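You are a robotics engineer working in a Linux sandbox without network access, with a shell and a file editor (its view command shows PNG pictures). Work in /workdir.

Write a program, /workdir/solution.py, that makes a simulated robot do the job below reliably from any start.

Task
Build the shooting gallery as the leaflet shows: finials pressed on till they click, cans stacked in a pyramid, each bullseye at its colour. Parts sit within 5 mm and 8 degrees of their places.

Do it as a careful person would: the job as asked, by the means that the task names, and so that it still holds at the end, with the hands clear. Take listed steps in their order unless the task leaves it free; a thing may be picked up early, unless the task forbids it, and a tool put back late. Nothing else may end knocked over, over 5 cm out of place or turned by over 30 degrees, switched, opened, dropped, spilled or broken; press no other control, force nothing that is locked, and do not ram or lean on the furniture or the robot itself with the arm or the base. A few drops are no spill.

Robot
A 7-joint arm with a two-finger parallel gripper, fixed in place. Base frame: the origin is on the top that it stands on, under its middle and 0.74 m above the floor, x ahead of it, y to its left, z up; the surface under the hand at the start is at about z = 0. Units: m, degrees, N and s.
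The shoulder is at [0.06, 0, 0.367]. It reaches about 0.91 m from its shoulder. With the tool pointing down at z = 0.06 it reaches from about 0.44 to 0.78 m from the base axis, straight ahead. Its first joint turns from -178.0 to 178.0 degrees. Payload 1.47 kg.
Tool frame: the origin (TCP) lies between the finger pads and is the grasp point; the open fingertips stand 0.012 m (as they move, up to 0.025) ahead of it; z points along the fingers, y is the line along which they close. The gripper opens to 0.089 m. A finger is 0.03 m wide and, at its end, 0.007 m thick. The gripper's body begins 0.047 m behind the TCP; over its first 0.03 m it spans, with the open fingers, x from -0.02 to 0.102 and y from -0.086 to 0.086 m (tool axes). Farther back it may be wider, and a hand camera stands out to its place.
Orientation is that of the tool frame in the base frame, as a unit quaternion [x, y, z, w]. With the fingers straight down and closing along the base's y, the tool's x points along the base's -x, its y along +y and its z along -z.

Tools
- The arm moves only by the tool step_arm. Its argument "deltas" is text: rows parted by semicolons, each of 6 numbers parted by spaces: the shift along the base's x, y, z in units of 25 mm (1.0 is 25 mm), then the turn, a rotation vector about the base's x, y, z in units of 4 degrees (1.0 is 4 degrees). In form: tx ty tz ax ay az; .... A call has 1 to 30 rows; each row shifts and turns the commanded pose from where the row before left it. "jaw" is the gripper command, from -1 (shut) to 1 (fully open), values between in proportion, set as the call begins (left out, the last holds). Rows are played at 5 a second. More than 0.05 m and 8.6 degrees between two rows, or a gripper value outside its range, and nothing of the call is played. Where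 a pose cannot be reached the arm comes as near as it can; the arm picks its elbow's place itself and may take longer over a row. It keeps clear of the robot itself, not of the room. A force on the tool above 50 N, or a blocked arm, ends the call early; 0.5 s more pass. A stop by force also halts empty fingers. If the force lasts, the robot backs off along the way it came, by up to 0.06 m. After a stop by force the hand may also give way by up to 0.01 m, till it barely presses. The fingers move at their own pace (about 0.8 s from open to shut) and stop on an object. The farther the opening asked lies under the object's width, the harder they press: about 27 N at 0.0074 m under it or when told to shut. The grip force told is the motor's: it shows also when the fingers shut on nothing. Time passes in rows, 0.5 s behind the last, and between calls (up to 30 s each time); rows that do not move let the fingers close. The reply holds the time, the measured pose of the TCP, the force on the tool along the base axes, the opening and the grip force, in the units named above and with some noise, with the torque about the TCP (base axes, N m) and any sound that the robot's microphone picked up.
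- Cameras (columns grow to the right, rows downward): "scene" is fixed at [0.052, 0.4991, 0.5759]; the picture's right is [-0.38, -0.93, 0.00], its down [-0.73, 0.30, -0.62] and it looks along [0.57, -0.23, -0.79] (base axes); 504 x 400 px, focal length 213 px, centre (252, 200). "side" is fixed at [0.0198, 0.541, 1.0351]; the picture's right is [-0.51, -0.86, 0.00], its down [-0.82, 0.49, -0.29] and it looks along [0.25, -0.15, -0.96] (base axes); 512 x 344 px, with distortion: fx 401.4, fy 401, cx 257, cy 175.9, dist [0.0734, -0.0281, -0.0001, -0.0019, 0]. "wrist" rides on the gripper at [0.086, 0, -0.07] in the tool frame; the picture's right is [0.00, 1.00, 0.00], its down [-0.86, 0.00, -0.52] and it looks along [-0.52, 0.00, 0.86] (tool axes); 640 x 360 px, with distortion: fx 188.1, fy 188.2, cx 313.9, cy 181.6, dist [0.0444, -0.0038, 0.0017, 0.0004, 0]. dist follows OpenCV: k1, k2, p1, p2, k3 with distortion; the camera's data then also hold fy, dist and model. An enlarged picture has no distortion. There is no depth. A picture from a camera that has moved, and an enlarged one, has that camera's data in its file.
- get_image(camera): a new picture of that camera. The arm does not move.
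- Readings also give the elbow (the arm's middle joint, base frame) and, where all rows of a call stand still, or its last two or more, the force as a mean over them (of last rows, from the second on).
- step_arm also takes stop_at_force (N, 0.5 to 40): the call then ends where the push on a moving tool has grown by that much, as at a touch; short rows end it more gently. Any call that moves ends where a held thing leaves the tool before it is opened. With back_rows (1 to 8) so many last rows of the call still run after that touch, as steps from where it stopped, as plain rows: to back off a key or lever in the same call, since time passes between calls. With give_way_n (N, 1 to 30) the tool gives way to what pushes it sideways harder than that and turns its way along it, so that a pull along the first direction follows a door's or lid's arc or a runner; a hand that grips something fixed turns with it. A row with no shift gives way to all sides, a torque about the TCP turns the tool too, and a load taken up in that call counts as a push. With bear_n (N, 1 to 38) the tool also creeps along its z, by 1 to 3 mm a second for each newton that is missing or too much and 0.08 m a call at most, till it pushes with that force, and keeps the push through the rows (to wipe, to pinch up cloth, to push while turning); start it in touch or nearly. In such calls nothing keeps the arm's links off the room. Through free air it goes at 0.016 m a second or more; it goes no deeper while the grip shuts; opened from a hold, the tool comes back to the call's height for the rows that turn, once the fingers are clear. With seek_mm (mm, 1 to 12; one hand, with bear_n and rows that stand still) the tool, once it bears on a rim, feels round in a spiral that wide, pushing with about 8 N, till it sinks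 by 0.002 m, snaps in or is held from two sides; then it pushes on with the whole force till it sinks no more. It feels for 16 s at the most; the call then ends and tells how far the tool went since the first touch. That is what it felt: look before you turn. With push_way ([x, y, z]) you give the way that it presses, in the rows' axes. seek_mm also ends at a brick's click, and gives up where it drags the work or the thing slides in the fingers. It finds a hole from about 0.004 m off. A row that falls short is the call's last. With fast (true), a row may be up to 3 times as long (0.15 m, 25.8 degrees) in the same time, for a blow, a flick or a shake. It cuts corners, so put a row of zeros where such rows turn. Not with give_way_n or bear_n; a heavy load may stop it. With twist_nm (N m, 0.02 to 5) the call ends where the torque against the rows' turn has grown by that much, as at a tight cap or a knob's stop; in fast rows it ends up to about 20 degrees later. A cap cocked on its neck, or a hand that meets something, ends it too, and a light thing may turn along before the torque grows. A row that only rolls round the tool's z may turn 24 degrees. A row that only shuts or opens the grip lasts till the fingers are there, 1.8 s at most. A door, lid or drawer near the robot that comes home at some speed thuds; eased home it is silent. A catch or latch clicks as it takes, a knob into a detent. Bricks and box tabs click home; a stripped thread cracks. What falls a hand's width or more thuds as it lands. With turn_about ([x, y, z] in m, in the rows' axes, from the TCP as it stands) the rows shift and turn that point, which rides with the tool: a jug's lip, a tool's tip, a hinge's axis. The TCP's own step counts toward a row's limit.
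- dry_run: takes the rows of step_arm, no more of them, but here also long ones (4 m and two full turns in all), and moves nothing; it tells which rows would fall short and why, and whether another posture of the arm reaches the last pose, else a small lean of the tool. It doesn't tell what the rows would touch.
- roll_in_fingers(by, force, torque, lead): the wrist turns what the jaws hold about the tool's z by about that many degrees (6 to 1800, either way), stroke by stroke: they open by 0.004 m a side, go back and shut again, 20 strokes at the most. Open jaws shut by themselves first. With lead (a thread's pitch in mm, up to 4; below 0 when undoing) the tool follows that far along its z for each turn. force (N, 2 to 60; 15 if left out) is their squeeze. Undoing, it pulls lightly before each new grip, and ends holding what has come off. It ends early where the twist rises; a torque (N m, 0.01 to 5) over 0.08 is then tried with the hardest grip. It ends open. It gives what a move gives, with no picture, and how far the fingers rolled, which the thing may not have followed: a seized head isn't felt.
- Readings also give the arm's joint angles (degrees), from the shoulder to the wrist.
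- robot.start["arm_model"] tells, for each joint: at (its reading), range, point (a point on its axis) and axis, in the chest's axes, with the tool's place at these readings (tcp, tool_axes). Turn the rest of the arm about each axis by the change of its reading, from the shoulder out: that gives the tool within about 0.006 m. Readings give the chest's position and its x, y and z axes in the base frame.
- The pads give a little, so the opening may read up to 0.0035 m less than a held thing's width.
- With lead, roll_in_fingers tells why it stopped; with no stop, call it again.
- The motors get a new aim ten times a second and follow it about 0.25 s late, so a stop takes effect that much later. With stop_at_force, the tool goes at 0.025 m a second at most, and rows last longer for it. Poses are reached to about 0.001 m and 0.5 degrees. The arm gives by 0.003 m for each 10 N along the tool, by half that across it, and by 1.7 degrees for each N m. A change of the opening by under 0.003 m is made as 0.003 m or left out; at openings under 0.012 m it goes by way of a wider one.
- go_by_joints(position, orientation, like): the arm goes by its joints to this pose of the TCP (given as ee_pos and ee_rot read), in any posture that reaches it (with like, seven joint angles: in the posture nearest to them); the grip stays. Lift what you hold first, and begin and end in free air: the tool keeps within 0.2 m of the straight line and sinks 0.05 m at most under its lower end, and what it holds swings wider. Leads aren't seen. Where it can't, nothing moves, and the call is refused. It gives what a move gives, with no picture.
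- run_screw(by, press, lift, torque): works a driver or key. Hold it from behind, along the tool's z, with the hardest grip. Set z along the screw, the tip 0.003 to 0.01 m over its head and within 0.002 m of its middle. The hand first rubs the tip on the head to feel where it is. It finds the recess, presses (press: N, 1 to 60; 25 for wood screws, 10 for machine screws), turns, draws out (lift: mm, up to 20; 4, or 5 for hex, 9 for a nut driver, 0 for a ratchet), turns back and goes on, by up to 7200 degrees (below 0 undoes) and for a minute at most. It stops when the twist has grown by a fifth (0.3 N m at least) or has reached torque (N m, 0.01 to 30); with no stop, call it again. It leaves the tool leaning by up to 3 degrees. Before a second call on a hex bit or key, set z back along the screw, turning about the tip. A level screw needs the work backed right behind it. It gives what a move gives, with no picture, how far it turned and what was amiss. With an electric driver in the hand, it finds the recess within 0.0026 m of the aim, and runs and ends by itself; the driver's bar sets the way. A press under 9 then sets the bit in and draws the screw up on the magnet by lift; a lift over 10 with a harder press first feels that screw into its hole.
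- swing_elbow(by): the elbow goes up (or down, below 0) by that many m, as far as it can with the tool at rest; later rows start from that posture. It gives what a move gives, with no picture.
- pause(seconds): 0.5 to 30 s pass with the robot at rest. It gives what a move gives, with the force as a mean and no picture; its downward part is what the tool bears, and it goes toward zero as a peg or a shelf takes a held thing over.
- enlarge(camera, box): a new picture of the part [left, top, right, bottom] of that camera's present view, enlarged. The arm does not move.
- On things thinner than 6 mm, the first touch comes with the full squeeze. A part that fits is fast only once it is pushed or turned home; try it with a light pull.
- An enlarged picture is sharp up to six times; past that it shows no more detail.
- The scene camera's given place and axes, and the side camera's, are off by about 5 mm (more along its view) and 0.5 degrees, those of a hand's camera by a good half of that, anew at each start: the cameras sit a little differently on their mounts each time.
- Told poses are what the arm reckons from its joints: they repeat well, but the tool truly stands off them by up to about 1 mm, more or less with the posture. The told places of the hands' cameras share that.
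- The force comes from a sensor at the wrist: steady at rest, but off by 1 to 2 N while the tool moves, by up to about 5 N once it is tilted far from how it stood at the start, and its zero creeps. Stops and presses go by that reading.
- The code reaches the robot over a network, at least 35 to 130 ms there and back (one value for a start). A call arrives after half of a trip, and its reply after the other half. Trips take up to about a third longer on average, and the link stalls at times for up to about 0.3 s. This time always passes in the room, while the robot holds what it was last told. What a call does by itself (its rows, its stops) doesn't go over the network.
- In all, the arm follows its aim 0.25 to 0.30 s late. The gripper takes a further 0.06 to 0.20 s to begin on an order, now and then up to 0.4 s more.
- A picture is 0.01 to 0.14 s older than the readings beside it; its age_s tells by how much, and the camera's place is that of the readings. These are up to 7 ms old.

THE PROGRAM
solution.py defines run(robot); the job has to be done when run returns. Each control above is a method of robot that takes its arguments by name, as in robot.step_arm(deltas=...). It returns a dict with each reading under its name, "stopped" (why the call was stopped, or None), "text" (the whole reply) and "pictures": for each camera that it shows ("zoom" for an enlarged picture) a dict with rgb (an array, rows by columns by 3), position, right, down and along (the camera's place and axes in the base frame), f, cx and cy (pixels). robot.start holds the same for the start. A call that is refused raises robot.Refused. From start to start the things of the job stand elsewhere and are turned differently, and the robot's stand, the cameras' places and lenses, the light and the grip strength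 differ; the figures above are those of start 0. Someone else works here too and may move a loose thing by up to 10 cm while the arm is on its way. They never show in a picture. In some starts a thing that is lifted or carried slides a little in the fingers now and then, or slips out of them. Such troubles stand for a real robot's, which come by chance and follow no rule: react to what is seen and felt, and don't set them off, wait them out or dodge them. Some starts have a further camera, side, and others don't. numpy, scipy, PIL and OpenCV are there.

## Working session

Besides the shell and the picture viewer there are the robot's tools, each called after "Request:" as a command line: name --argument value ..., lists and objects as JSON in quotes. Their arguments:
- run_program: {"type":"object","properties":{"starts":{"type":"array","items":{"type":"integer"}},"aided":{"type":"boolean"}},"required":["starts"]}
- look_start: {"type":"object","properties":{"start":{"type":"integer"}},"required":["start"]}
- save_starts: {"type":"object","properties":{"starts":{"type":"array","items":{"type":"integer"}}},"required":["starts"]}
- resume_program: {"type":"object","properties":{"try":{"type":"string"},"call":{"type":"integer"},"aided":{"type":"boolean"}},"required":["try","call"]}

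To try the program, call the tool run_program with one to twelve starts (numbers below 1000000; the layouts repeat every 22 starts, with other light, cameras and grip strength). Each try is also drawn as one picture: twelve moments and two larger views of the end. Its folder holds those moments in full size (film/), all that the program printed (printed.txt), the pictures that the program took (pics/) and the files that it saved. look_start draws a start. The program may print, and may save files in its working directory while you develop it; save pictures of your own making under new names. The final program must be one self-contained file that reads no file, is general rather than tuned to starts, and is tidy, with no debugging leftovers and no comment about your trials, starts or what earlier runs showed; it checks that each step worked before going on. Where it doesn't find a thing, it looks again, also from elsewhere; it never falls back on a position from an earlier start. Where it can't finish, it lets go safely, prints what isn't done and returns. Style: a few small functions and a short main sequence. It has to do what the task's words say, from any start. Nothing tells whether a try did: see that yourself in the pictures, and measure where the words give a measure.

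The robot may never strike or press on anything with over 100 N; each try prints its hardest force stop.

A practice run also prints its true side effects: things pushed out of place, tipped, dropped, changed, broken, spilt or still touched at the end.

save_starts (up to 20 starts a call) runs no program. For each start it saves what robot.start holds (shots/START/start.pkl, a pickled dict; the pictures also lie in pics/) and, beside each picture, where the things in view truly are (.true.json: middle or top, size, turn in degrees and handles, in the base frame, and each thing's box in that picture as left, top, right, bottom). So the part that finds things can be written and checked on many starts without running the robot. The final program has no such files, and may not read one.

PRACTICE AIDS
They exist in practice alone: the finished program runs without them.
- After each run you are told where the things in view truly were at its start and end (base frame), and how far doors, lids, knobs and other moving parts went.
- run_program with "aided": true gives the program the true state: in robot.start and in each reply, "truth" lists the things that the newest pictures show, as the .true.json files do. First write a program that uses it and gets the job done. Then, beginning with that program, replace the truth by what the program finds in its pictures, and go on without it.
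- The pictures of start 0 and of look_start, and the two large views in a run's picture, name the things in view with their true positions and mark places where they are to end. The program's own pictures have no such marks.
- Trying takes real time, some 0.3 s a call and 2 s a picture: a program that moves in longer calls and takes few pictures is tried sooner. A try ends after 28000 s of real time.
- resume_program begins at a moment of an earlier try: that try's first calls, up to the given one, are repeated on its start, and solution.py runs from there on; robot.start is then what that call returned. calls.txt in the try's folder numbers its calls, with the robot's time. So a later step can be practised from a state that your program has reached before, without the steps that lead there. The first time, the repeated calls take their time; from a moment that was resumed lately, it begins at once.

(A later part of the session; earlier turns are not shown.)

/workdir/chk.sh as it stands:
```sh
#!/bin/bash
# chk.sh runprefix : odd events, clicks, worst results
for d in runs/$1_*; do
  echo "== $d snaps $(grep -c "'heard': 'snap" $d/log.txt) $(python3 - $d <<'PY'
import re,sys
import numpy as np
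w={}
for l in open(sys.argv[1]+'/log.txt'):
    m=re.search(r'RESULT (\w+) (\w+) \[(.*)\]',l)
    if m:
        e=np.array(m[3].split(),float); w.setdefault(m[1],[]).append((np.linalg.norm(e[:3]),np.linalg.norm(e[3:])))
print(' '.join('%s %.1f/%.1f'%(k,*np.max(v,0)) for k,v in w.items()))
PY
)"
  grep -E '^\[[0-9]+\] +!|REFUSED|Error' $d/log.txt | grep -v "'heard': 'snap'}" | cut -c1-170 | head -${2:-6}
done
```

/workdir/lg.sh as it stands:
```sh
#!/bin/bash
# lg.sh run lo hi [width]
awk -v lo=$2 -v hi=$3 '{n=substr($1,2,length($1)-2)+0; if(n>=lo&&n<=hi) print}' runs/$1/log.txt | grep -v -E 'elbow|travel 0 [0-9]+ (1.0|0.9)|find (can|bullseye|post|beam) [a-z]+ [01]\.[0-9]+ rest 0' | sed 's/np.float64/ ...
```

Request:
run_program --starts '[127,128,129,130,131,132,133,134]'

```text
start 127: the program ran to its end; ended at 3256 s after 1780 calls; force stops 0; side effects: none; picture: runs/033_start127/film.png
truly, at the start (base frame, m): grooved post middle [0.605, -0.373, 0.086], turned -180.0 degrees; grooved post middle [0.185, -0.373, 0.086], turned 0.0 degrees; green back slat middle [0.395, -0.36, 0.029], turned 180.0 degrees; teal back slat middle [0.73, -0.263, 0.029], turned -90.0 degrees; blue back slat middle [0.395, -0.4, 0.029], turned 180.0 degrees; red roof beam middle [0.06, -0.263, 0.017], turned -90.0 degrees; yellow bullseye middle [0.67, -0.173, 0.043], turned 180.0 degrees; red bullseye middle [0.598, -0.273, 0.043], turned 180.0 degrees; blue bullseye middle [0.67, -0.273, 0.043], turned 180.0 degrees; green bullseye middle [0.598, -0.173, 0.043], turned 180.0 degrees; orange toy can middle [0.233, -0.359, 0.025], turned -170.0 degrees; orange toy can middle [0.13, -0.311, 0.025], turned 109.0 degrees; orange toy can middle [0.215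, -0.202, 0.025], turned -19.0 degrees; orange toy can middle [0.124, -0.25, 0.025], turned 76.0 degrees; orange toy can middle [0.192, -0.158, 0.025], turned 180.0 degrees; orange toy can middle [0.126, -0.158, 0.025], turned 180.0 degrees
truly, at the end (base frame, m): grooved post middle [0.515, -0.292, 0.089], turned -180.0 degrees; grooved post middle [0.275, -0.292, 0.089], turned 0.0 degrees; green back slat middle [0.395, -0.292, 0.047], turned -180.0 degrees; teal back slat middle [0.395, -0.293, 0.083], turned 0.0 degrees; blue back slat middle [0.396, -0.293, 0.119], turned -180.0 degrees; red roof beam middle [0.394, -0.293, 0.145], turned 0.0 degrees; yellow bullseye middle [0.485, -0.186, 0.046], turned -180.0 degrees; red bullseye middle [0.425, -0.186, 0.046], turned -180.0 degrees; blue bullseye middle [0.365, -0.186, 0.046], turned 0.0 degrees; green bullseye middle [0.304, -0.187, 0.046], turned 0.0 degrees; orange toy can middle [0.395, -0.237, 0.061], turned -110.0 degrees; orange toy can middle [0.409, -0.236, 0.089], turned -140.0 degrees; orange toy can middle [0.366, -0.238, 0.061], turned 41.0 degrees; orange toy can middle [0.38, -0.236, 0.089], turned 174.0 degrees; orange toy can middle [0.423, -0.236, 0.061], turned -140.0 degrees; orange toy can middle [0.394, -0.237, 0.117], turned -30.0 degrees
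[204] Trouble with the red beam: it is not where it should be
[327] Trouble: test drop finial [254. 160.  34.  -0.   0.  10.]
[327] Trouble with the white finial: test
[386] Trouble with the white finial: it slipped out of the fingers
[589] Trouble: test drop can [142.   4. 139.  -0.   0. -68.]
[589] Trouble with the orange can: test
[769] Trouble: test drop bullseye [-203.   35.   78.   -0.   -0.   -0.]
[769] Trouble with the red bullseye: test
[857] Trouble with the blue bullseye: the arm was stopped in row 17: the held thing left the tool
[953] Trouble: test drop bullseye [-86. -59.  77.  -0.   0.  -0.]
[953] Trouble with the green bullseye: test
[1020] Trouble with the green bullseye: the arm was stopped in row 4: the held thing left the tool
[1097] Trouble with the yellow bullseye: the arm was stopped in row 3: the force on the tool changed by as much as was asked
[1428] Trouble with the yellow bullseye: it is not where it should be
[1551] Trouble with the green bullseye: there is no way to grip it
[1653] Trouble with the green bullseye: there is no way to grip it
[1780] The shooting gallery is built.
calls 1780 pictures 478 real s 2260

start 128: the program ran to its end; ended at 2266 s after 1085 calls; force stops 0; side effects: none; picture: runs/033_start128/film.png
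truly, at the start (base frame, m): grooved post middle [0.505, -0.423, 0.086], turned -180.0 degrees; grooved post middle [0.085, -0.423, 0.086], turned 0.0 degrees; green back slat middle [0.295, -0.41, 0.029], turned 180.0 degrees; teal back slat middle [0.63, -0.313, 0.029], turned -90.0 degrees; blue back slat middle [0.295, -0.45, 0.029], turned 180.0 degrees; red roof beam middle [-0.04, -0.313, 0.017], turned -90.0 degrees; yellow bullseye middle [0.57, -0.223, 0.043], turned 180.0 degrees; red bullseye middle [0.498, -0.323, 0.043], turned 180.0 degrees; blue bullseye middle [0.57, -0.323, 0.043], turned 180.0 degrees; green bullseye middle [0.498, -0.223, 0.043], turned 180.0 degrees; orange toy can middle [0.105, -0.327, 0.025], turned -123.0 degrees; orange toy can middle [0.051, -0.334, 0.025], turned 70.0 degrees; orange toy can middle [0.078, -0.282, 0.025], turned 94.0 degrees; orange toy can middle [0.008, -0.278, 0.025], turned -111.0 degrees; orange toy can middle [0.092, -0.208, 0.025], turned 180.0 degrees; orange toy can middle [0.026, -0.208, 0.025], turned 180.0 degrees
truly, at the end (base frame, m): grooved post middle [0.415, -0.342, 0.089], turned -180.0 degrees; grooved post middle [0.175, -0.342, 0.089], turned 0.0 degrees; green back slat middle [0.296, -0.342, 0.047], turned -180.0 degrees; teal back slat middle [0.295, -0.342, 0.083], turned 0.0 degrees; blue back slat middle [0.295, -0.342, 0.119], turned 180.0 degrees; red roof beam middle [0.295, -0.342, 0.145], turned 0.0 degrees; yellow bullseye middle [0.384, -0.236, 0.046], turned 180.0 degrees; red bullseye middle [0.325, -0.236, 0.046], turned -179.0 degrees; blue bullseye middle [0.265, -0.236, 0.046], turned 1.0 degrees; green bullseye middle [0.205, -0.236, 0.046], turned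 180.0 degrees; orange toy can middle [0.266, -0.286, 0.061], turned -124.0 degrees; orange toy can middle [0.28, -0.286, 0.089], turned 70.0 degrees; orange toy can middle [0.295, -0.287, 0.061], turned -116.0 degrees; orange toy can middle [0.295, -0.285, 0.117], turned -100.0 degrees; orange toy can middle [0.324, -0.285, 0.061], turned 50.0 degrees; orange toy can middle [0.309, -0.286, 0.089], turned -50.0 degrees
[379] Trouble: test drop can [190. -61.  95.  -6.  36. -39.]
[379] Trouble with the orange can: test
[678] Trouble: test drop bullseye [-118.  -54.   78.   -0.    0.    0.]
[678] Trouble with the yellow bullseye: test
[820] Trouble: test drop bullseye [-56. -39.  77.  -0.  -0.   0.]
[820] Trouble with the red bullseye: test
[946] Trouble: test drop bullseye [-201.  -65.   78.   -0.   -0.   -0.]
[946] Trouble with the green bullseye: test
[1085] The shooting gallery is built.
calls 1085 pictures 274 real s 1819

start 129: the program ran to its end; ended at 3610 s after 1779 calls; force stops 0; side effects: none; picture: runs/033_start129/film.png
truly, at the start (base frame, m): grooved post middle [0.505, -0.423, 0.086], turned -180.0 degrees; grooved post middle [0.085, -0.423, 0.086], turned 0.0 degrees; green back slat middle [0.295, -0.41, 0.029], turned 180.0 degrees; teal back slat middle [0.63, -0.313, 0.029], turned -90.0 degrees; blue back slat middle [0.295, -0.45, 0.029], turned 180.0 degrees; red roof beam middle [-0.04, -0.313, 0.017], turned -90.0 degrees; yellow bullseye middle [0.57, -0.223, 0.043], turned 180.0 degrees; red bullseye middle [0.498, -0.323, 0.043], turned 180.0 degrees; blue bullseye middle [0.57, -0.323, 0.043], turned 180.0 degrees; green bullseye middle [0.498, -0.223, 0.043], turned 180.0 degrees; orange toy can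 middle [0.109, -0.356, 0.025], turned 38.0 degrees; orange toy can middle [0.026, -0.348, 0.025], turned 180.0 degrees; orange toy can middle [0.092, -0.278, 0.025], turned 180.0 degrees; orange toy can middle [0.045, -0.303, 0.025], turned 74.0 degrees; orange toy can middle [0.092, -0.208, 0.025], turned 180.0 degrees; orange toy can middle [0.026, -0.208, 0.025], turned 180.0 degrees
truly, at the end (base frame, m): grooved post middle [0.415, -0.342, 0.089], turned -180.0 degrees; grooved post middle [0.175, -0.342, 0.089], turned 0.0 degrees; green back slat middle [0.295, -0.342, 0.047], turned -180.0 degrees; teal back slat middle [0.295, -0.343, 0.083], turned 0.0 degrees; blue back slat middle [0.295, -0.342, 0.119], turned -180.0 degrees; red roof beam middle [0.295, -0.343, 0.145], turned 0.0 degrees; yellow bullseye middle [0.385, -0.236, 0.046], turned -180.0 degrees; red bullseye middle [0.325, -0.236, 0.046], turned 180.0 degrees; blue bullseye middle [0.265, -0.236, 0.046], turned -180.0 degrees; green bullseye middle [0.299, -0.081, 0.003], turned -39.0 degrees; orange toy can middle [0.266, -0.286, 0.061], turned 8.0 degrees; orange toy can middle [0.31, -0.286, 0.089], turned -50.0 degrees; orange toy can middle [0.295, -0.287, 0.061], turned -1.0 degrees; orange toy can middle [0.28, -0.286, 0.089], turned 134.0 degrees; orange toy can middle [0.324, -0.286, 0.061], turned -49.0 degrees; orange toy can middle [0.295, -0.285, 0.117], turned -169.0 degrees
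[289] Trouble: test drop finial [276. 112. 182.  -0.  -0.  30.]
[289] Trouble with the white finial: test
[650] Trouble: test drop bullseye [-203.   34.   78.   -0.    0.    0.]
[650] Trouble with the red bullseye: test
[779] Trouble: test drop bullseye [-119.  -10.   92.   -0.    0.   88.]
[779] Trouble with the blue bullseye: test
[904] Trouble: test drop bullseye [ 31. -55.  79.  -0.   0.  -0.]
[904] Trouble with the green bullseye: test
[956] Trouble with the green bullseye: there is no way to grip it
[1061] Trouble with the green bullseye: there is no way to grip it
[1203] Trouble with the green bullseye: there is no way to grip it
[1346] Trouble with the green bullseye: there is no way to grip it
[1451] Trouble with the green bullseye: there is no way to grip it
[1554] Trouble with the green bullseye: there is no way to grip it
[1658] Trouble with the green bullseye: there is no way to grip it
[1763] Trouble with the green bullseye: there is no way to grip it
[1779] Not done: green bullseye
calls 1779 pictures 533 real s 3128

start 130: the program ran to its end; ended at 2046 s after 1097 calls; force stops 0; side effects: none; picture: runs/033_start130/film.png
truly, at the start (base frame, m): grooved post middle [0.605, -0.373, 0.086], turned -180.0 degrees; grooved post middle [0.185, -0.373, 0.086], turned 0.0 degrees; green back slat middle [0.395, -0.36, 0.029], turned 180.0 degrees; teal back slat middle [0.73, -0.263, 0.029], turned -90.0 degrees; blue back slat middle [0.395, -0.4, 0.029], turned 180.0 degrees; red roof beam middle [0.057, -0.381, 0.017], turned 94.0 degrees; yellow bullseye middle [0.67, -0.173, 0.043], turned 180.0 degrees; red bullseye middle [0.598, -0.273, 0.043], turned 180.0 degrees; blue bullseye middle [0.67, -0.273, 0.043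], turned 180.0 degrees; green bullseye middle [0.598, -0.173, 0.043], turned 180.0 degrees; orange toy can middle [0.192, -0.298, 0.025], turned 180.0 degrees; orange toy can middle [0.126, -0.298, 0.025], turned 180.0 degrees; orange toy can middle [0.192, -0.228, 0.025], turned 180.0 degrees; orange toy can middle [0.126, -0.228, 0.025], turned 180.0 degrees; orange toy can middle [0.192, -0.158, 0.025], turned 180.0 degrees; orange toy can middle [0.126, -0.158, 0.025], turned 180.0 degrees
truly, at the end (base frame, m): grooved post middle [0.515, -0.292, 0.089], turned 180.0 degrees; grooved post middle [0.275, -0.292, 0.089], turned 0.0 degrees; green back slat middle [0.395, -0.292, 0.047], turned 180.0 degrees; teal back slat middle [0.396, -0.292, 0.083], turned 0.0 degrees; blue back slat middle [0.395, -0.292, 0.119], turned 180.0 degrees; red roof beam middle [0.394, -0.292, 0.145], turned 180.0 degrees; yellow bullseye middle [0.485, -0.186, 0.046], turned 179.0 degrees; red bullseye middle [0.425, -0.186, 0.046], turned 180.0 degrees; blue bullseye middle [0.365, -0.186, 0.046], turned 180.0 degrees; green bullseye middle [0.305, -0.186, 0.046], turned -180.0 degrees; orange toy can middle [0.366, -0.236, 0.061], turned 150.0 degrees; orange toy can middle [0.381, -0.236, 0.089], turned -141.0 degrees; orange toy can middle [0.395, -0.236, 0.117], turned 82.0 degrees; orange toy can middle [0.423, -0.237, 0.061], turned -60.0 degrees; orange toy can middle [0.395, -0.237, 0.061], turned -150.0 degrees; orange toy can middle [0.409, -0.237, 0.089], turned -80.0 degrees
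[306] Trouble with the orange can: the arm was stopped in row 18: the held thing left the tool
[586] Trouble: test drop bullseye [-203.   35.   77.   -0.    0.    0.]
[586] Trouble with the red bullseye: test
[703] Trouble: test drop bullseye [  2. -55.  78.   0.   0.   0.]
[703] Trouble with the green bullseye: test
[984] Trouble with the green bullseye: it does not come to sit right
[1097] The shooting gallery is built.
calls 1097 pictures 235 real s 1358

start 131: the program ran to its end; ended at 1594 s after 882 calls; force stops 0; side effects: none; picture: runs/033_start131/film.png
truly, at the start (base frame, m): grooved post middle [0.655, -0.373, 0.086], turned -180.0 degrees; grooved post middle [0.235, -0.373, 0.086], turned 0.0 degrees; green back slat middle [0.445, -0.36, 0.029], turned 180.0 degrees; teal back slat middle [0.78, -0.263, 0.029], turned -90.0 degrees; blue back slat middle [0.445, -0.4, 0.029], turned 180.0 degrees; red roof beam middle [0.11, -0.263, 0.017], turned -90.0 degrees; yellow bullseye middle [0.72, -0.173, 0.043], turned 180.0 degrees; red bullseye middle [0.648, -0.273, 0.043], turned 180.0 degrees; blue bullseye middle [0.72, -0.273, 0.043], turned 180.0 degrees; green bullseye middle [0.648, -0.173, 0.043], turned 180.0 degrees; orange toy can middle [0.255, -0.308, 0.025], turned 68.0 degrees; orange toy can middle [0.176, -0.298, 0.025], turned 180.0 degrees; orange toy can middle [0.242, -0.228, 0.025], turned 180.0 degrees; orange toy can middle [0.189, -0.226, 0.025], turned -84.0 degrees; orange toy can middle [0.242, -0.158, 0.025], turned 180.0 degrees; orange toy can middle [0.176, -0.158, 0.025], turned 180.0 degrees
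truly, at the end (base frame, m): grooved post middle [0.565, -0.293, 0.089], turned -180.0 degrees; grooved post middle [0.325, -0.293, 0.089], turned 0.0 degrees; green back slat middle [0.445, -0.293, 0.047], turned -180.0 degrees; teal back slat middle [0.445, -0.293, 0.083], turned 0.0 degrees; blue back slat middle [0.445, -0.293, 0.119], turned -180.0 degrees; red roof beam middle [0.445, -0.293, 0.145], turned 0.0 degrees; yellow bullseye middle [0.535, -0.186, 0.046], turned 180.0 degrees; red bullseye middle [0.475, -0.186, 0.046], turned -180.0 degrees; blue bullseye middle [0.415, -0.186, 0.046], turned -178.0 degrees; green bullseye middle [0.355, -0.186, 0.046], turned 180.0 degrees; orange toy can middle [0.445, -0.238, 0.061], turned -142.0 degrees; orange toy can middle [0.46, -0.237, 0.089], turned -91.0 degrees; orange toy can middle [0.416, -0.238, 0.061], turned -96.0 degrees; orange toy can middle [0.431, -0.237, 0.089], turned 37.0 degrees; orange toy can middle [0.474, -0.237, 0.061], turned -143.0 degrees; orange toy can middle [0.445, -0.236, 0.117], turned 141.0 degrees
[348] Trouble: test drop can [203. -11.  96.   0.  -0. -40.]
[348] Trouble with the orange can: test
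[465] Trouble: test drop can [202. -80.  96.  -0.  -0. -40.]
[465] Trouble with the orange can: test
[684] Trouble: test drop bullseye [-164.    2.   77.   -0.   -0.   -1.]
[684] Trouble with the blue bullseye: test
[788] Trouble: test drop bullseye [-202.  -66.   78.    0.   -0.   -0.]
[788] Trouble with the green bullseye: test
[882] The shooting gallery is built.
calls 882 pictures 198 real s 1114

start 132: the program ran to its end; ended at 2245 s after 1210 calls; force stops 0; side effects: none; picture: runs/033_start132/film.png
truly, at the start (base frame, m): grooved post middle [0.423, 0.605, 0.086], turned -90.0 degrees; grooved post middle [0.423, 0.185, 0.086], turned 90.0 degrees; green back slat middle [0.41, 0.395, 0.029], turned -90.0 degrees; teal back slat middle [0.313, 0.73, 0.029], turned 0.0 degrees; blue back slat middle [0.45, 0.395, 0.029], turned -90.0 degrees; red roof beam middle [0.313, 0.06, 0.017], turned 0.0 degrees; yellow bullseye middle [0.223, 0.67, 0.043], turned -90.0 degrees; red bullseye middle [0.323, 0.598, 0.043], turned -90.0 degrees; blue bullseye middle [0.323, 0.67, 0.043], turned -90.0 degrees; green bullseye middle [0.223, 0.598, 0.043], turned -90.0 degrees; orange toy can middle [0.334, 0.203, 0.025], turned -13.0 degrees; orange toy can middle [0.342, 0.104, 0.025], turned -89.0 degrees; orange toy can middle [0.258, 0.217, 0.025], turned 163.0 degrees; orange toy can middle [0.278, 0.126, 0.025], turned -90.0 degrees; orange toy can middle [0.208, 0.192, 0.025], turned -90.0 degrees; orange toy can middle [0.208, 0.126, 0.025], turned -90.0 degrees
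truly, at the end (base frame, m): grooved post middle [0.342, 0.515, 0.089], turned -90.0 degrees; grooved post middle [0.342, 0.275, 0.089], turned 90.0 degrees; green back slat middle [0.342, 0.394, 0.047], turned -90.0 degrees; teal back slat middle [0.342, 0.395, 0.083], turned 90.0 degrees; blue back slat middle [0.342, 0.395, 0.119], turned -90.0 degrees; red roof beam middle [0.343, 0.395, 0.145], turned 90.0 degrees; yellow bullseye middle [0.236, 0.485, 0.046], turned -90.0 degrees; red bullseye middle [0.236, 0.425, 0.046], turned -90.0 degrees; blue bullseye middle [0.236, 0.365, 0.046], turned -90.0 degrees; green bullseye middle [0.236, 0.305, 0.046], turned -90.0 degrees; orange toy can middle [0.287, 0.396, 0.061], turned 137.0 degrees; orange toy can middle [0.285, 0.396, 0.117], turned -110.0 degrees; orange toy can middle [0.287, 0.366, 0.061], turned -127.0 degrees; orange toy can middle [0.287, 0.381, 0.089], turned -161.0 degrees; orange toy can middle [0.286, 0.425, 0.061], turned -50.0 degrees; orange toy can middle [0.286, 0.41, 0.089], turned -1.0 degrees
[278] Trouble: test drop finial [228.  89. 123.  -0.  -0. -10.]
[278] Trouble with the white finial: test
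[475] Trouble: test drop can [168.  -6. 108.  -0.   0. -77.]
[475] Trouble with the orange can: test
[740] Trouble: test drop bullseye [-147.  -56.   78.   -0.   -0.   -0.]
[740] Trouble with the yellow bullseye: test
[790] Trouble with the yellow bullseye: there is no way to grip it
[890] Trouble with the yellow bullseye: it is not where it should be
[1008] Trouble: test drop bullseye [-111.  -12.   77.    0.    0.   -0.]
[1008] Trouble with the red bullseye: test
[1121] Trouble: test drop bullseye [-204.  -65.   30.    0.   -0.    0.]
[1121] Trouble with the green bullseye: test
[1210] The shooting gallery is built.
calls 1210 pictures 316 real s 1792

start 133: the program ran to its end; ended at 1827 s after 968 calls; force stops 0; side effects: none; picture: runs/033_start133/film.png
truly, at the start (base frame, m): grooved post middle [0.605, -0.373, 0.086], turned -180.0 degrees; grooved post middle [0.185, -0.373, 0.086], turned 0.0 degrees; green back slat middle [0.395, -0.36, 0.029], turned 180.0 degrees; teal back slat middle [0.73, -0.263, 0.029], turned -90.0 degrees; blue back slat middle [0.395, -0.4, 0.029], turned 180.0 degrees; red roof beam middle [0.06, -0.263, 0.017], turned -90.0 degrees; yellow bullseye middle [0.67, -0.173, 0.043], turned 180.0 degrees; red bullseye middle [0.598, -0.273, 0.043], turned 180.0 degrees; blue bullseye middle [0.67, -0.273, 0.043], turned 180.0 degrees; green bullseye middle [0.598, -0.173, 0.043], turned 180.0 degrees; orange toy can middle [0.219, -0.304, 0.025], turned 104.0 degrees; orange toy can middle [0.144, -0.311, 0.025], turned -109.0 degrees; orange toy can middle [0.192, -0.228, 0.025], turned 180.0 degrees; orange toy can middle [0.126, -0.228, 0.025], turned 180.0 degrees; orange toy can middle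 [0.192, -0.158, 0.025], turned 180.0 degrees; orange toy can middle [0.126, -0.158, 0.025], turned 180.0 degrees
truly, at the end (base frame, m): grooved post middle [0.515, -0.292, 0.089], turned -180.0 degrees; grooved post middle [0.276, -0.293, 0.089], turned 0.0 degrees; green back slat middle [0.396, -0.292, 0.047], turned -180.0 degrees; teal back slat middle [0.395, -0.292, 0.083], turned 0.0 degrees; blue back slat middle [0.396, -0.292, 0.119], turned -180.0 degrees; red roof beam middle [0.396, -0.292, 0.145], turned 0.0 degrees; yellow bullseye middle [0.486, -0.186, 0.046], turned -180.0 degrees; red bullseye middle [0.426, -0.186, 0.046], turned 180.0 degrees; blue bullseye middle [0.365, -0.186, 0.046], turned -180.0 degrees; green bullseye middle [0.306, -0.187, 0.046], turned -180.0 degrees; orange toy can middle [0.365, -0.238, 0.061], turned -28.0 degrees; orange toy can middle [0.38, -0.237, 0.089], turned -151.0 degrees; orange toy can middle [0.395, -0.237, 0.061], turned -30.0 degrees; orange toy can middle [0.409, -0.236, 0.089], turned -70.0 degrees; orange toy can middle [0.424, -0.237, 0.061], turned -139.0 degrees; orange toy can middle [0.395, -0.237, 0.117], turned -30.0 degrees
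[410] Trouble: test drop can [ 98.  24. 183.  -0.  -0.   0.]
[410] Trouble with the orange can: test
[583] Trouble: test drop bullseye [-161.   15.   78.   -0.    0.   -0.]
[583] Trouble with the red bullseye: test
[646] Trouble with the red bullseye: there is no way to grip it
[727] Trouble with the red bullseye: the jaws did not close on it
[796] Trouble with the red bullseye: the fingers did not get round it
[968] The shooting gallery is built.
calls 968 pictures 222 real s 1228

start 134: the program ran to its end; ended at 2124 s after 1073 calls; force stops 0; side effects: none; picture: runs/033_start134/film.png
truly, at the start (base frame, m): grooved post middle [0.505, -0.423, 0.086], turned -180.0 degrees; grooved post middle [0.085, -0.423, 0.086], turned 0.0 degrees; green back slat middle [0.295, -0.41, 0.029], turned 180.0 degrees; teal back slat middle [0.63, -0.313, 0.029], turned -90.0 degrees; blue back slat middle [0.295, -0.45, 0.029], turned 180.0 degrees; red roof beam middle [-0.04, -0.313, 0.017], turned -90.0 degrees; yellow bullseye middle [0.57, -0.223, 0.043], turned 180.0 degrees; red bullseye middle [0.498, -0.323, 0.043], turned 180.0 degrees; blue bullseye middle [0.57, -0.323, 0.043], turned 180.0 degrees; green bullseye middle [0.498, -0.223, 0.043], turned 180.0 degrees; orange toy can middle [0.143, -0.4, 0.025], turned -147.0 degrees; orange toy can middle [0.031, -0.319, 0.025], turned -101.0 degrees; orange toy can middle [0.092, -0.278, 0.025], turned 180.0 degrees; orange toy can middle [0.026, -0.278, 0.025], turned 180.0 degrees; orange toy can middle [0.092, -0.208, 0.025], turned 180.0 degrees; orange toy can middle [0.026, -0.208, 0.025], turned 180.0 degrees
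truly, at the end (base frame, m): grooved post middle [0.415, -0.342, 0.089], turned -180.0 degrees; grooved post middle [0.175, -0.342, 0.089], turned 0.0 degrees; green back slat middle [0.295, -0.342, 0.047], turned -180.0 degrees; teal back slat middle [0.294, -0.342, 0.083], turned 0.0 degrees; blue back slat middle [0.294, -0.343, 0.119], turned -180.0 degrees; red roof beam middle [0.295, -0.343, 0.145], turned 0.0 degrees; yellow bullseye middle [0.385, -0.236, 0.046], turned -180.0 degrees; red bullseye middle [0.325, -0.236, 0.046], turned -180.0 degrees; blue bullseye middle [0.264, -0.236, 0.046], turned -180.0 degrees; green bullseye middle [0.204, -0.236, 0.046], turned -180.0 degrees; orange toy can middle [0.265, -0.286, 0.061], turned 3.0 degrees; orange toy can middle [0.281, -0.286, 0.089], turned -111.0 degrees; orange toy can middle [0.295, -0.286, 0.061], turned -29.0 degrees; orange toy can middle [0.308, -0.286, 0.089], turned -48.0 degrees; orange toy can middle [0.324, -0.286, 0.061], turned -49.0 degrees; orange toy can middle [0.295, -0.285, 0.117], turned -169.0 degrees
[509] Trouble: test drop bullseye [-276.  -65.   18.    0.   -0.   -0.]
[509] Trouble with the yellow bullseye: test
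[576] Trouble with the yellow bullseye: the arm was stopped in row 6: the held thing left the tool
[719] Trouble with the yellow bullseye: it does not go in
[817] Trouble: test drop bullseye [-136.    2.   77.    0.    0.    0.]
[817] Trouble with the red bullseye: test
[909] Trouble: test drop bullseye [ -3. -42.  93.   0.   0.  19.]
[909] Trouble with the blue bullseye: test
[1073] The shooting gallery is built.
calls 1073 pictures 244 real s 1516
```

```bash
cd /workdir; ./chk.sh 033 8; ./lg.sh 033_start129 904 1210 200 | grep -v "^\[[0-9]*\] *travel" | head -60
```

```text
== runs/033_start127 snaps 2 post 0.5/0.3 slat 2.2/2.3 beam 0.9/0.2 finial 1.1/0.4 can 2.4/0.0 bullseye 9.1/3.2
[384]   ! step_arm {'stopped': 'stopped in row 2: the held thing left the tool; the commanded pose is '}
[450] REFUSED go_by_joints it found no way there; nothing moved
[589]   ! step_arm {'heard': 'thud'}
[857]   ! step_arm {'stopped': 'stopped in row 17: the held thing left the tool; the commanded pose is'}
[1020]   ! step_arm {'stopped': 'stopped in row 4: the held thing left the tool; the commanded pose is ', 'heard': 'thud'}
== runs/033_start128 snaps 2 post 1.2/0.8 slat 1.0/1.7 beam 0.6/0.7 finial 0.5/0.4 can 1.2/0.0 bullseye 1.6/1.3
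== runs/033_start129 snaps 2 post 1.2/0.8 slat 1.8/2.3 beam 0.5/0.3 finial 0.8/0.8 can 1.5/0.0 bullseye 2.5/1.5
[289]   ! step_arm {'heard': 'thud'}
== runs/033_start130 snaps 2 post 0.6/0.6 slat 1.7/2.1 beam 0.6/0.3 finial 0.7/0.4 can 1.7/0.0 bullseye 10.0/2.6
[306]   ! step_arm {'stopped': 'stopped in row 18: the held thing left the tool; the commanded pose is'}
[567]   ! step_arm {'the tool went since the first touch': '[-0.0013, -0.0008, -0.0009]'}
[820]   ! step_arm {'the tool went since the first touch': '[0.0025, -0.0012, -0.0034]'}
== runs/033_start131 snaps 2 post 1.4/0.6 slat 0.8/2.2 beam 0.8/0.2 finial 0.6/0.6 can 1.4/0.0 bullseye 2.3/2.9
[52] REFUSED go_by_joints it found no way there; nothing moved
[348]   ! step_arm {'heard': 'thud'}
[384] REFUSED go_by_joints it found no way there; nothing moved
[465]   ! step_arm {'heard': 'thud'}
[507] REFUSED go_by_joints it found no way there; nothing moved
[733] REFUSED go_by_joints it found no way there; nothing moved
[762]   ! step_arm {'the tool went since the first touch': '[-0.0012, -0.0009, -0.0003]'}
[836] REFUSED go_by_joints it found no way there; nothing moved
== runs/033_start132 snaps 2 post 1.0/0.7 slat 0.6/1.9 beam 0.4/0.2 finial 1.0/0.6 can 1.8/0.0 bullseye 1.9/1.4
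[278]   ! step_arm {'heard': 'thud'}
[475]   ! step_arm {'heard': 'thud'}
[659]   ! step_arm {'out of reach, approached as far as the arm can': "row 15 (row 15: the arm would meet the robot's body; short by 0.005 m "}
== runs/033_start133 snaps 2 post 1.1/0.9 slat 1.3/2.1 beam 0.2/0.2 finial 1.6/0.4 can 2.9/0.0 bullseye 1.9/1.4
[80]   ! step_arm {'the tool went since the first touch': '[-0.0002, 0.0011, -0.0015]'}
[410]   ! step_arm {'heard': 'thud'}
== runs/033_start134 snaps 2 post 1.6/1.3 slat 0.7/2.0 beam 0.4/0.2 finial 1.0/0.6 can 1.3/0.0 bullseye 2.0/1.0
[576]   ! step_arm {'stopped': 'stopped in row 6: the held thing left the tool; the commanded pose is '}
[686]   ! step_arm {'the tool went since the first touch': '[-0.001, -0.0001, -0.0004]'}
[693]   ! step_arm {'the tool went since the first touch': '[-0.0005, -0.0011, -0.0004]'}
[698]   ! step_arm {'the tool went since the first touch': '[-0.0003, -0.0007, -0.0003]'}
[705]   ! step_arm {'the tool went since the first touch': '[-0.0013, -0.0012, -0.0003]'}
[710]   ! step_arm {'the tool went since the first touch': '[-0.0009, -0.0011, -0.0002]'}
[715]   ! step_arm {'the tool went since the first touch': '[-0.0003, 0.001, -0.0003]'}
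[794]   ! step_arm {'stopped': 'stopped in row 5: it sank and bears again, or is held from two sides; ', 'the tool went since the first touch': '[0.0039, 0.0003, -0.0111]
[904] Trouble: test drop bullseye [ 31. -55. 79. -0. 0. -0.]
[904] Trouble with the green bullseye: test
[909] sight can [-0.09 -0.15 -0.01 0. -0. 0. ] 0.89 [] 0
[909] RESULT can orange [-0.02 0.04 0.03 0. -0. 0. ]
[910] sight can [-0.16 -0.08 -0.03 0. -0. -0. ] 1.0 [] 0
[910] RESULT can orange [-0.28 1.13 -0.07 0. -0. -0. ]
[911] sight can [-0.17 -0.1 0.01 0. -0. 0. ] 0.84 [] 0
[911] RESULT can orange [ 0.1 0.36 0.13 0. -0. 0. ]
[912] sight can [-0.17 -0.11 0.04 0. -0. -0. ] 0.9 [] 0
[912] RESULT can orange [ 0.48 -0.1 0.21 0. -0. -0. ]
[913] sight can [-0.16 -0.14 0.08 -0. -0. 0. ] 0.9 [] 0
[913] RESULT can orange [-0.44 0.25 0.28 0. -0. 0. ]
[914] sight can [-0.12 -0.04 0.03 0. -0. -0. ] 0.87 [] 0
[914] RESULT can orange [ 0.3 -0.8 0.09 0. -0. -0. ]
[915] sight bullseye [-0.16 0.08 -0.14 0.11 -0.1 0.09] 0.77 [] 0
[915] RESULT bullseye yellow [ 0.48 0.75 -1.39 -0.14 -0.7 0.42]
[916] sight bullseye [-0.22 0.09 -0.38 -0.07 0.12 -0.04] 0.79 [] 0
[916] RESULT bullseye red [ 0.43 0.21 -1.91 -1.04 0.11 0.25]
[917] sight bullseye [ 0.02 0.05 -0.37 -0.18 0.18 0. ] 0.78 [] 0
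[917] RESULT bullseye blue [-0.08 0.13 -1.06 -0.77 0.31 0.5 ]
[956] leaflet [-1.22 -0.2 0. -0. -0. 0.08] 0.7315436241610739
[956] find bullseye green 0.90 rest 1 [ 95. -105. 1. -0. -0. 52.] 1:0.75 1:0.74 1:0.72 rivals 5
[956] Trouble with the green bullseye: there is no way to grip it
[964] sight can [-0.02 0.13 0.01 0. -0. 0. ] 0.89 [] 0
[964] RESULT can orange [-0.05 0.16 0.04 0. -0. 0. ]
[965] sight can [-0.02 0.1 -0.03 0. -0. -0. ] 1.0 [] 0
[965] RESULT can orange [-0.31 1.23 -0.1 0. -0. -0. ]
[966] sight can [-0.04 0.07 0.02 0. -0. -0. ] 0.86 [] 0
[966] RESULT can orange [ 0.06 0.43 0.15 0. -0. 0. ]
[967] sight can [-0.04 0.05 0.05 0. -0. -0. ] 0.93 [] 0
[967] RESULT can orange [ 0.44 -0.06 0.26 0. -0. -0. ]
[968] sight can [-0.08 0.01 0.08 -0. -0. 0. ] 0.89 [] 0
[968] RESULT can orange [-0.51 0.27 0.36 0. -0. 0. ]
[969] sight can [-0.03 0.02 0.03 0. -0. -0. ] 0.88 [] 0
[969] RESULT can orange [ 0.27 -0.78 0.12 0. -0. -0. ]
[970] sight bullseye [-0.06 0.09 -0.01 0.09 0.01 0.03] 0.78 [] 0
[970] RESULT bullseye yellow [ 0.42 0.84 -1.4 -0.05 -0.69 0.45]
[971] sight bullseye [-0.07 0.04 -0.02 0.02 0.11 -0.02] 0.78 [] 0
[971] RESULT bullseye red [ 0.35 0.25 -1.92 -1.02 0.22 0.23]
[972] sight bullseye [ 0.05 -0. -0.05 -0.14 -0.05 0.04] 0.75 [] 0
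[972] RESULT bullseye blue [-0.04 0.13 -1.11 -0.91 0.26 0.54]
[1013] leaflet [-1.33 0.11 0. -0. -0. 0.05] 0.7583892617449665
[1013] find bullseye green 0.90 rest 1 [ 95. -105. 1. -0. 0. 52.] 1:0.74 1:0.70 1:0.68 rivals 4
[1013] drag [ 102.12 -119.84 10.58] [ 74.39 -131.27 10.58] 150 15
[1019] touched [ 0.45 0.01 -1.32 0.11 -0.03 -0.15] [0.5, 0.6, 1.5]
[1020] dragged [ 0.4 -0.21 -1.33 0.2 -0.04 0. ] [-0.3, 0.0, 4.2]
[1061] leaflet [-0.35 0.18 0. -0. -0. 0.05] 0.738255033557047
[1061] find bullseye green 0.92 rest 1 [ 71. -116. 1. -0. -0. -6.] 1:0.92 1:0.89 1:0.79 rivals 6
[1061] Trouble with the green bullseye: there is no way to grip it
[1069] sight can [ 0.03 -0. 0. 0. -0. 0. ] 0.9 [] 0
[1069] RESULT can orange [-0.02 0.16 0.05 0. -0. 0. ]
[1070] sight can [ 0.06 -0.02 -0.03 0. -0. -0. ] 1.0 [] 0
[1070] RESULT can orange [-0.24 1.21 -0.13 0. -0. -0. ]
[1071] sight can [ 0.1 -0.07 0.03 0. -0. 0. ] 0.87 [] 0
[1071] RESULT can orange [ 0.16 0.36 0.18 0. -0. 0. ]
[1072] sight can [ 0.05 -0.08 0.04 0. -0. -0. ] 0.91 [] 0
[1072] RESULT can orange [ 0.49 -0.13 0.3 0. -0. -0. ]
[1073] sight can [ 0.07 -0.12 0.06 0. -0. 0. ] 0.87 [] 0
[1073] RESULT can orange [-0.44 0.15 0.42 0. -0. 0. ]
[1074] sight can [ 0.03 -0.01 -0. 0. -0. -0. ] 0.9 [] 0
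```

```bash
cd /workdir && cat src/d_arm.py
```

```text
# ---------------------------------------------------------------- the arm

TOOL = at(z=25) @ turn(x=180)
MOUNT = at(86, 0, 95) @ turn(y=31.08) @ turn(z=-90) @ turn(x=180)
WIDEST, STILL = 88.8, "0 0 0 0 0 0"
SHOULDER, UPPER_ARM, FOREARM, NEAREST, FARTHEST = np.array([60.0, 0.0, 367.0]), 298, 351, 155, 647
MAST = cylinder(40, (100, 1100), -105, 170)
STAND = [box(span(140), (-132, 215), (68, 100)), cylinder(85, (0, 68)), cylinder(80, (100, 480), 60), MAST]


def finger_rise(opening):
    """The fingertips move on an arc: how far they stand back at this opening."""
    return (opening / 2 - 10) ** 2 / 91


def finger_solids(opening):
    half, rise = opening / 2, finger_rise(opening)
    pieces = [(PAD, 0, 7.5, 0, 39), (9, 7.5, 13.5, 8, 39), (14, 4, 17, 39, 72)]
    return [box(span(x), (side * (half + inner), side * (half + outer)), (rise + low, rise + high))
            for side in (-1, 1) for x, inner, outer, low, high in pieces]


@lru_cache
def hand_cloud(opening):
    """Points on the hand, with the radius of the ball that each stands for."""
    half, rise = opening / 2, finger_rise(opening)
    elbow = [np.interp(opening, [6, 25, 40, 89], values) for values in ([56, 65, 70, 87], [64, 68, 72, 92])]
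    joints = np.array([(half + 15, rise + 42), (half + 26, rise + 55), elbow, (52, elbow[1] + 30)])
    link = np.concatenate([np.linspace(a, b, 6) for a, b in zip(joints, joints[1:])])
    fine = [solid.skin(6) for solid in finger_solids(opening)]
    fine += [np.c_[np.full(len(link), x), side * link[:, 0], link[:, 1]] for x in (-7, 7) for side in (-1, 1)]
    fine.append(box(span(14), span(14), span(14)).put(at(92, 0, 107) @ turn(y=36)).skin(7))
    coarse = [box((-20, 27), span(52), (72, 105)), box((-33, 37), span(52), (105, 165)),
              box((-58, -30), span(18), (105, 147)), box((35, 90), span(6), (120, 150))]
    fine, coarse = np.concatenate(fine), np.concatenate([solid.skin(13) for solid in coarse])
    wrist = np.linspace([0, 0, 190], [0, 0, 340], 6)
    return np.r_[fine, coarse, wrist], np.repeat([0, 2, 55], [len(fine), len(coarse), len(wrist)])


class Arm:
    """The robot, moved and read in the kit frame."""

    def __init__(self, robot):
        self.robot, self.reading, self.kit = robot, robot.start, np.eye(4)
        self.lens = robot.start["pictures"]["wrist"]
        self.mount, self.heard = MOUNT, ""

    @property
    def hand(self):
        tool = at(*1000 * np.asarray(self.reading["ee_pos"]))
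        tool[:3, :3] = Rotation.from_quat(self.reading["ee_rot"]).as_matrix()
        return inv(self.kit) @ tool @ inv(TOOL)

    @property
    def opening(self):
        return 1000 * self.reading["opening"]

    @property
    def shoulder(self):
        return (SHOULDER - self.kit[:3, 3]) @ self.kit[:3, :3]

    def joints(self, hand):
        """The middle of the wrist, which lies beside the hand's axis, and that of the elbow, when it is on top."""
        x, y, _ = coordinates(hand, self.shoulder)
        wrist = apply(hand, [76 * x / np.hypot(x, y), 76 * y / np.hypot(x, y), 272])
        x, y, z = wrist - self.shoulder
        length, level = norm([x, y, z]), np.hypot(x, y)
        cosine = (UPPER_ARM ** 2 + length ** 2 - FOREARM ** 2) / (2 * UPPER_ARM * length)
        rise = np.arctan2(z, level) + np.arccos(np.clip(cosine, -1, 1))
        return wrist, self.shoulder + UPPER_ARM * np.array([x / level * np.cos(rise), y / level * np.cos(rise), np.sin(rise)])

    def spare(self, hand):
        """How far the arm is from being stretched, from being folded, and from having its elbow at the mast."""
        wrist, elbow = self.joints(hand)
        length = norm(wrist - self.shoulder)
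        return min(FARTHEST - length, length - NEAREST, MAST.distance(apply(self.kit, elbow)) - 108)

    def bend(self, hand):
        """How far the hand is bent down from the forearm's line. Near 0, the wrist may flip over."""
        wrist, elbow = self.joints(hand)
        over = np.cross(turn(z=self.outward(hand) + 90)[:3, 0], elbow - wrist)
        return np.degrees(np.arcsin(hand[:3, 2] @ over / norm(over)))

    def forearm_gap(self, hand, solids, drift=0):
        """The room round the forearm, if the elbow may drift sideways by so many degrees.

        The forearm bulges to one side at the wrist. It comes low only if the hand leans.
        """
        if tilt(hand) < 22:
            return 30
        wrist, elbow = self.joints(hand)
        bulge, axis = 0.9 * np.cross(hand[:3, 2], wrist - hand[:3, 3]), (wrist - self.shoulder) / norm(wrist - self.shoulder)
        middles = [apply(motion([*wrist, *axis * angle]), (elbow - wrist) / 2) for angle in {-drift, 0, drift}]
        points = np.concatenate([[wrist], *(np.linspace(wrist + bulge, middle, 7) for middle in middles)])
        return clearance(points, [solid for solid in solids if solid.bounds[1][2] < 300], 52)

    def within_reach(self, hand, margin=0):
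        """The pose, shifted toward or away from the shoulder if it is too far or too near."""
        way = turn(z=self.outward(hand))[:3, 0]
        poses = (at(*shift * way) @ hand for shift in sorted(range(-400, 400, 4), key=abs))
        return next((pose for pose in poses if self.spare(pose) >= margin), hand)

    def outward(self, hand):
        return heading(apply(hand, [0, 0, 272]) - self.shoulder)

    def swing(self, hand):
        """How far the camera is turned away from pointing outward. The last joint ends at 175 degrees."""
        return wrap(self.outward(hand) - heading(hand[:, 0]))

    def between(self, start, end, spacing):
        """Poses along the straight line, turning the way that the last joint allows."""
        yaws = [heading(start[:, 0]), heading(end[:, 0])]
        yaw = wrap(self.outward(end) - self.outward(start)) - self.swing(end) + self.swing(start)
        leans = [turn(z=-angle) @ at(*-pose[:3, 3]) @ pose for angle, pose in zip(yaws, (start, end))]
        lean, shift = difference(*leans), end[:3, 3] - start[:3, 3]
        count = int(np.ceil(max(norm(shift) / spacing, (abs(yaw) + norm(lean)) / min(spacing / 3, 8), 1)))
        return [at(*start[:3, 3] + share * shift) @ turn(z=yaws[0] + share * yaw) @ motion(share * lean) @ leans[0]
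                for share in np.arange(1, count + 1) / count]

    def rows(self, poses):
        tools, rows = [self.kit @ pose @ TOOL for pose in [self.hand, *poses]], []
        for step in map(difference, tools, tools[1:]):
            count = int(max(norm(step[:3]) / 45, norm(step[3:]) / 8)) + 1
            rows += [" ".join(f"{value:.4f}" for value in step / count / np.repeat([25, 4], 3))] * count
        return rows

    def play(self, rows, **options):
        """Returns why the robot stopped early, if it did."""
        for first in range(0, len(rows), 30):
            try:
                self.reading = self.robot.step_arm(deltas=";".join(rows[first:first + 30]), **options)
            except self.robot.Refused as refusal:
                return f"refused a move: {refusal}"
            self.heard += self.reading.get("heard") or ""
            if self.reading["stopped"]:
                return self.reading["stopped"]

    def follow(self, poses, **options):
        return self.play(self.rows([*poses, poses[-1]]), **options)

    def move(self, hand, spacing=30, **options):
        return self.follow(self.between(self.hand, hand, spacing), **options)

    def settle(self, hand, point):
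        """Corrects the pose in small steps until this point of the hand frame is where it should be."""
        for _ in range(3):
            if norm(apply(self.hand, point) - apply(hand, point)) > 0.45:
                self.follow([hand])

    def take_posture(self, hand, joints):
        """Goes by the joints to a pose close by, with joint angles like these."""
        tool = self.kit @ hand @ TOOL
        with suppress(self.robot.Refused):
            self.reading = self.robot.go_by_joints(position=(tool[:3, 3] / 1000).tolist(), like=list(map(float, joints)),
                                                   orientation=Rotation.from_matrix(tool[:3, :3]).as_quat().tolist())

    def untwist(self):
        """Turns the camera outward, with the elbow on top and the wrist in mid-range. This takes free air."""
        hand = at(*self.hand[:3, 3]) @ turn(z=self.outward(self.hand))
        self.take_posture(hand, [heading(self.kit @ hand[:, 0]), -10, 0, 125, 0, 60, 0])
        print('untwisted', np.round(self.reading["joint angles"]), self.reading['t'])  # dev

    def raise_elbow(self):
        """The elbow drifts sideways as the arm moves. Brings it back on top, in small steps, with the hand at rest."""
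        for _ in range(12):
            joints = np.array(self.reading["joint angles"])
            step = np.clip(joints[2], -25, 25)
            if abs(step) < 12:
                return
            joints[[0, 2]] += step, -step
            self.take_posture(self.hand, joints)
            print('elbow', joints.round(), np.round(self.reading["joint angles"]), self.reading['t'])  # dev
            if abs(self.reading["joint angles"][2]) > abs(joints[2] + step) - 2:
                return

    def reaches(self, hand):
        """Asks the robot whether it can go straight to this pose."""
        return "would fall short" not in self.robot.dry_run(deltas=";".join(self.rows([hand])))

    def open_to(self, opening):
        self.play([STILL] * 3, jaw=float(np.clip(2 * opening / WIDEST - 1, -1, 1)))

    def holds(self, width):
        return self.reading["finger_force"] > 8 and min(width - 4, 0.6 * width) < self.opening < width + 3

    def wrist_view(self, picture):
        hand = self.hand
        hand[:3, :3] = (inv(self.kit) @ told_camera(picture) @ inv(MOUNT))[:3, :3]
        palm = box((-20, 27), span(self.opening / 2 + 45), (70, 165))
        return View(picture, hand @ self.mount, hand, [solid.put(hand) for solid in (*finger_solids(self.opening + 1), palm)])

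    def look(self, points=None):
        """A picture from the hand's camera, enlarged round the points if any are given."""
        size = np.array(self.lens["rgb"].shape[1::-1])
        if points is not None:
            pixels = View(self.lens, self.hand @ self.mount).project(points).clip(0, size)
            half = size * np.clip(((np.ptp(pixels, axis=0) + 16) / size).max(), 1 / 6, 1) / 2
            middle = np.clip((pixels.min(0) + pixels.max(0)) / 2, half, size - half)
        if points is None or half[0] > 0.4 * size[0]:
            return self.wrist_view(self.robot.get_image(camera="wrist")["pictures"]["wrist"])
        frame = [int(value) for value in np.r_[middle - half, middle + half]]
        return self.wrist_view(self.robot.enlarge(camera="wrist", box=frame)["pictures"]["zoom"])
```

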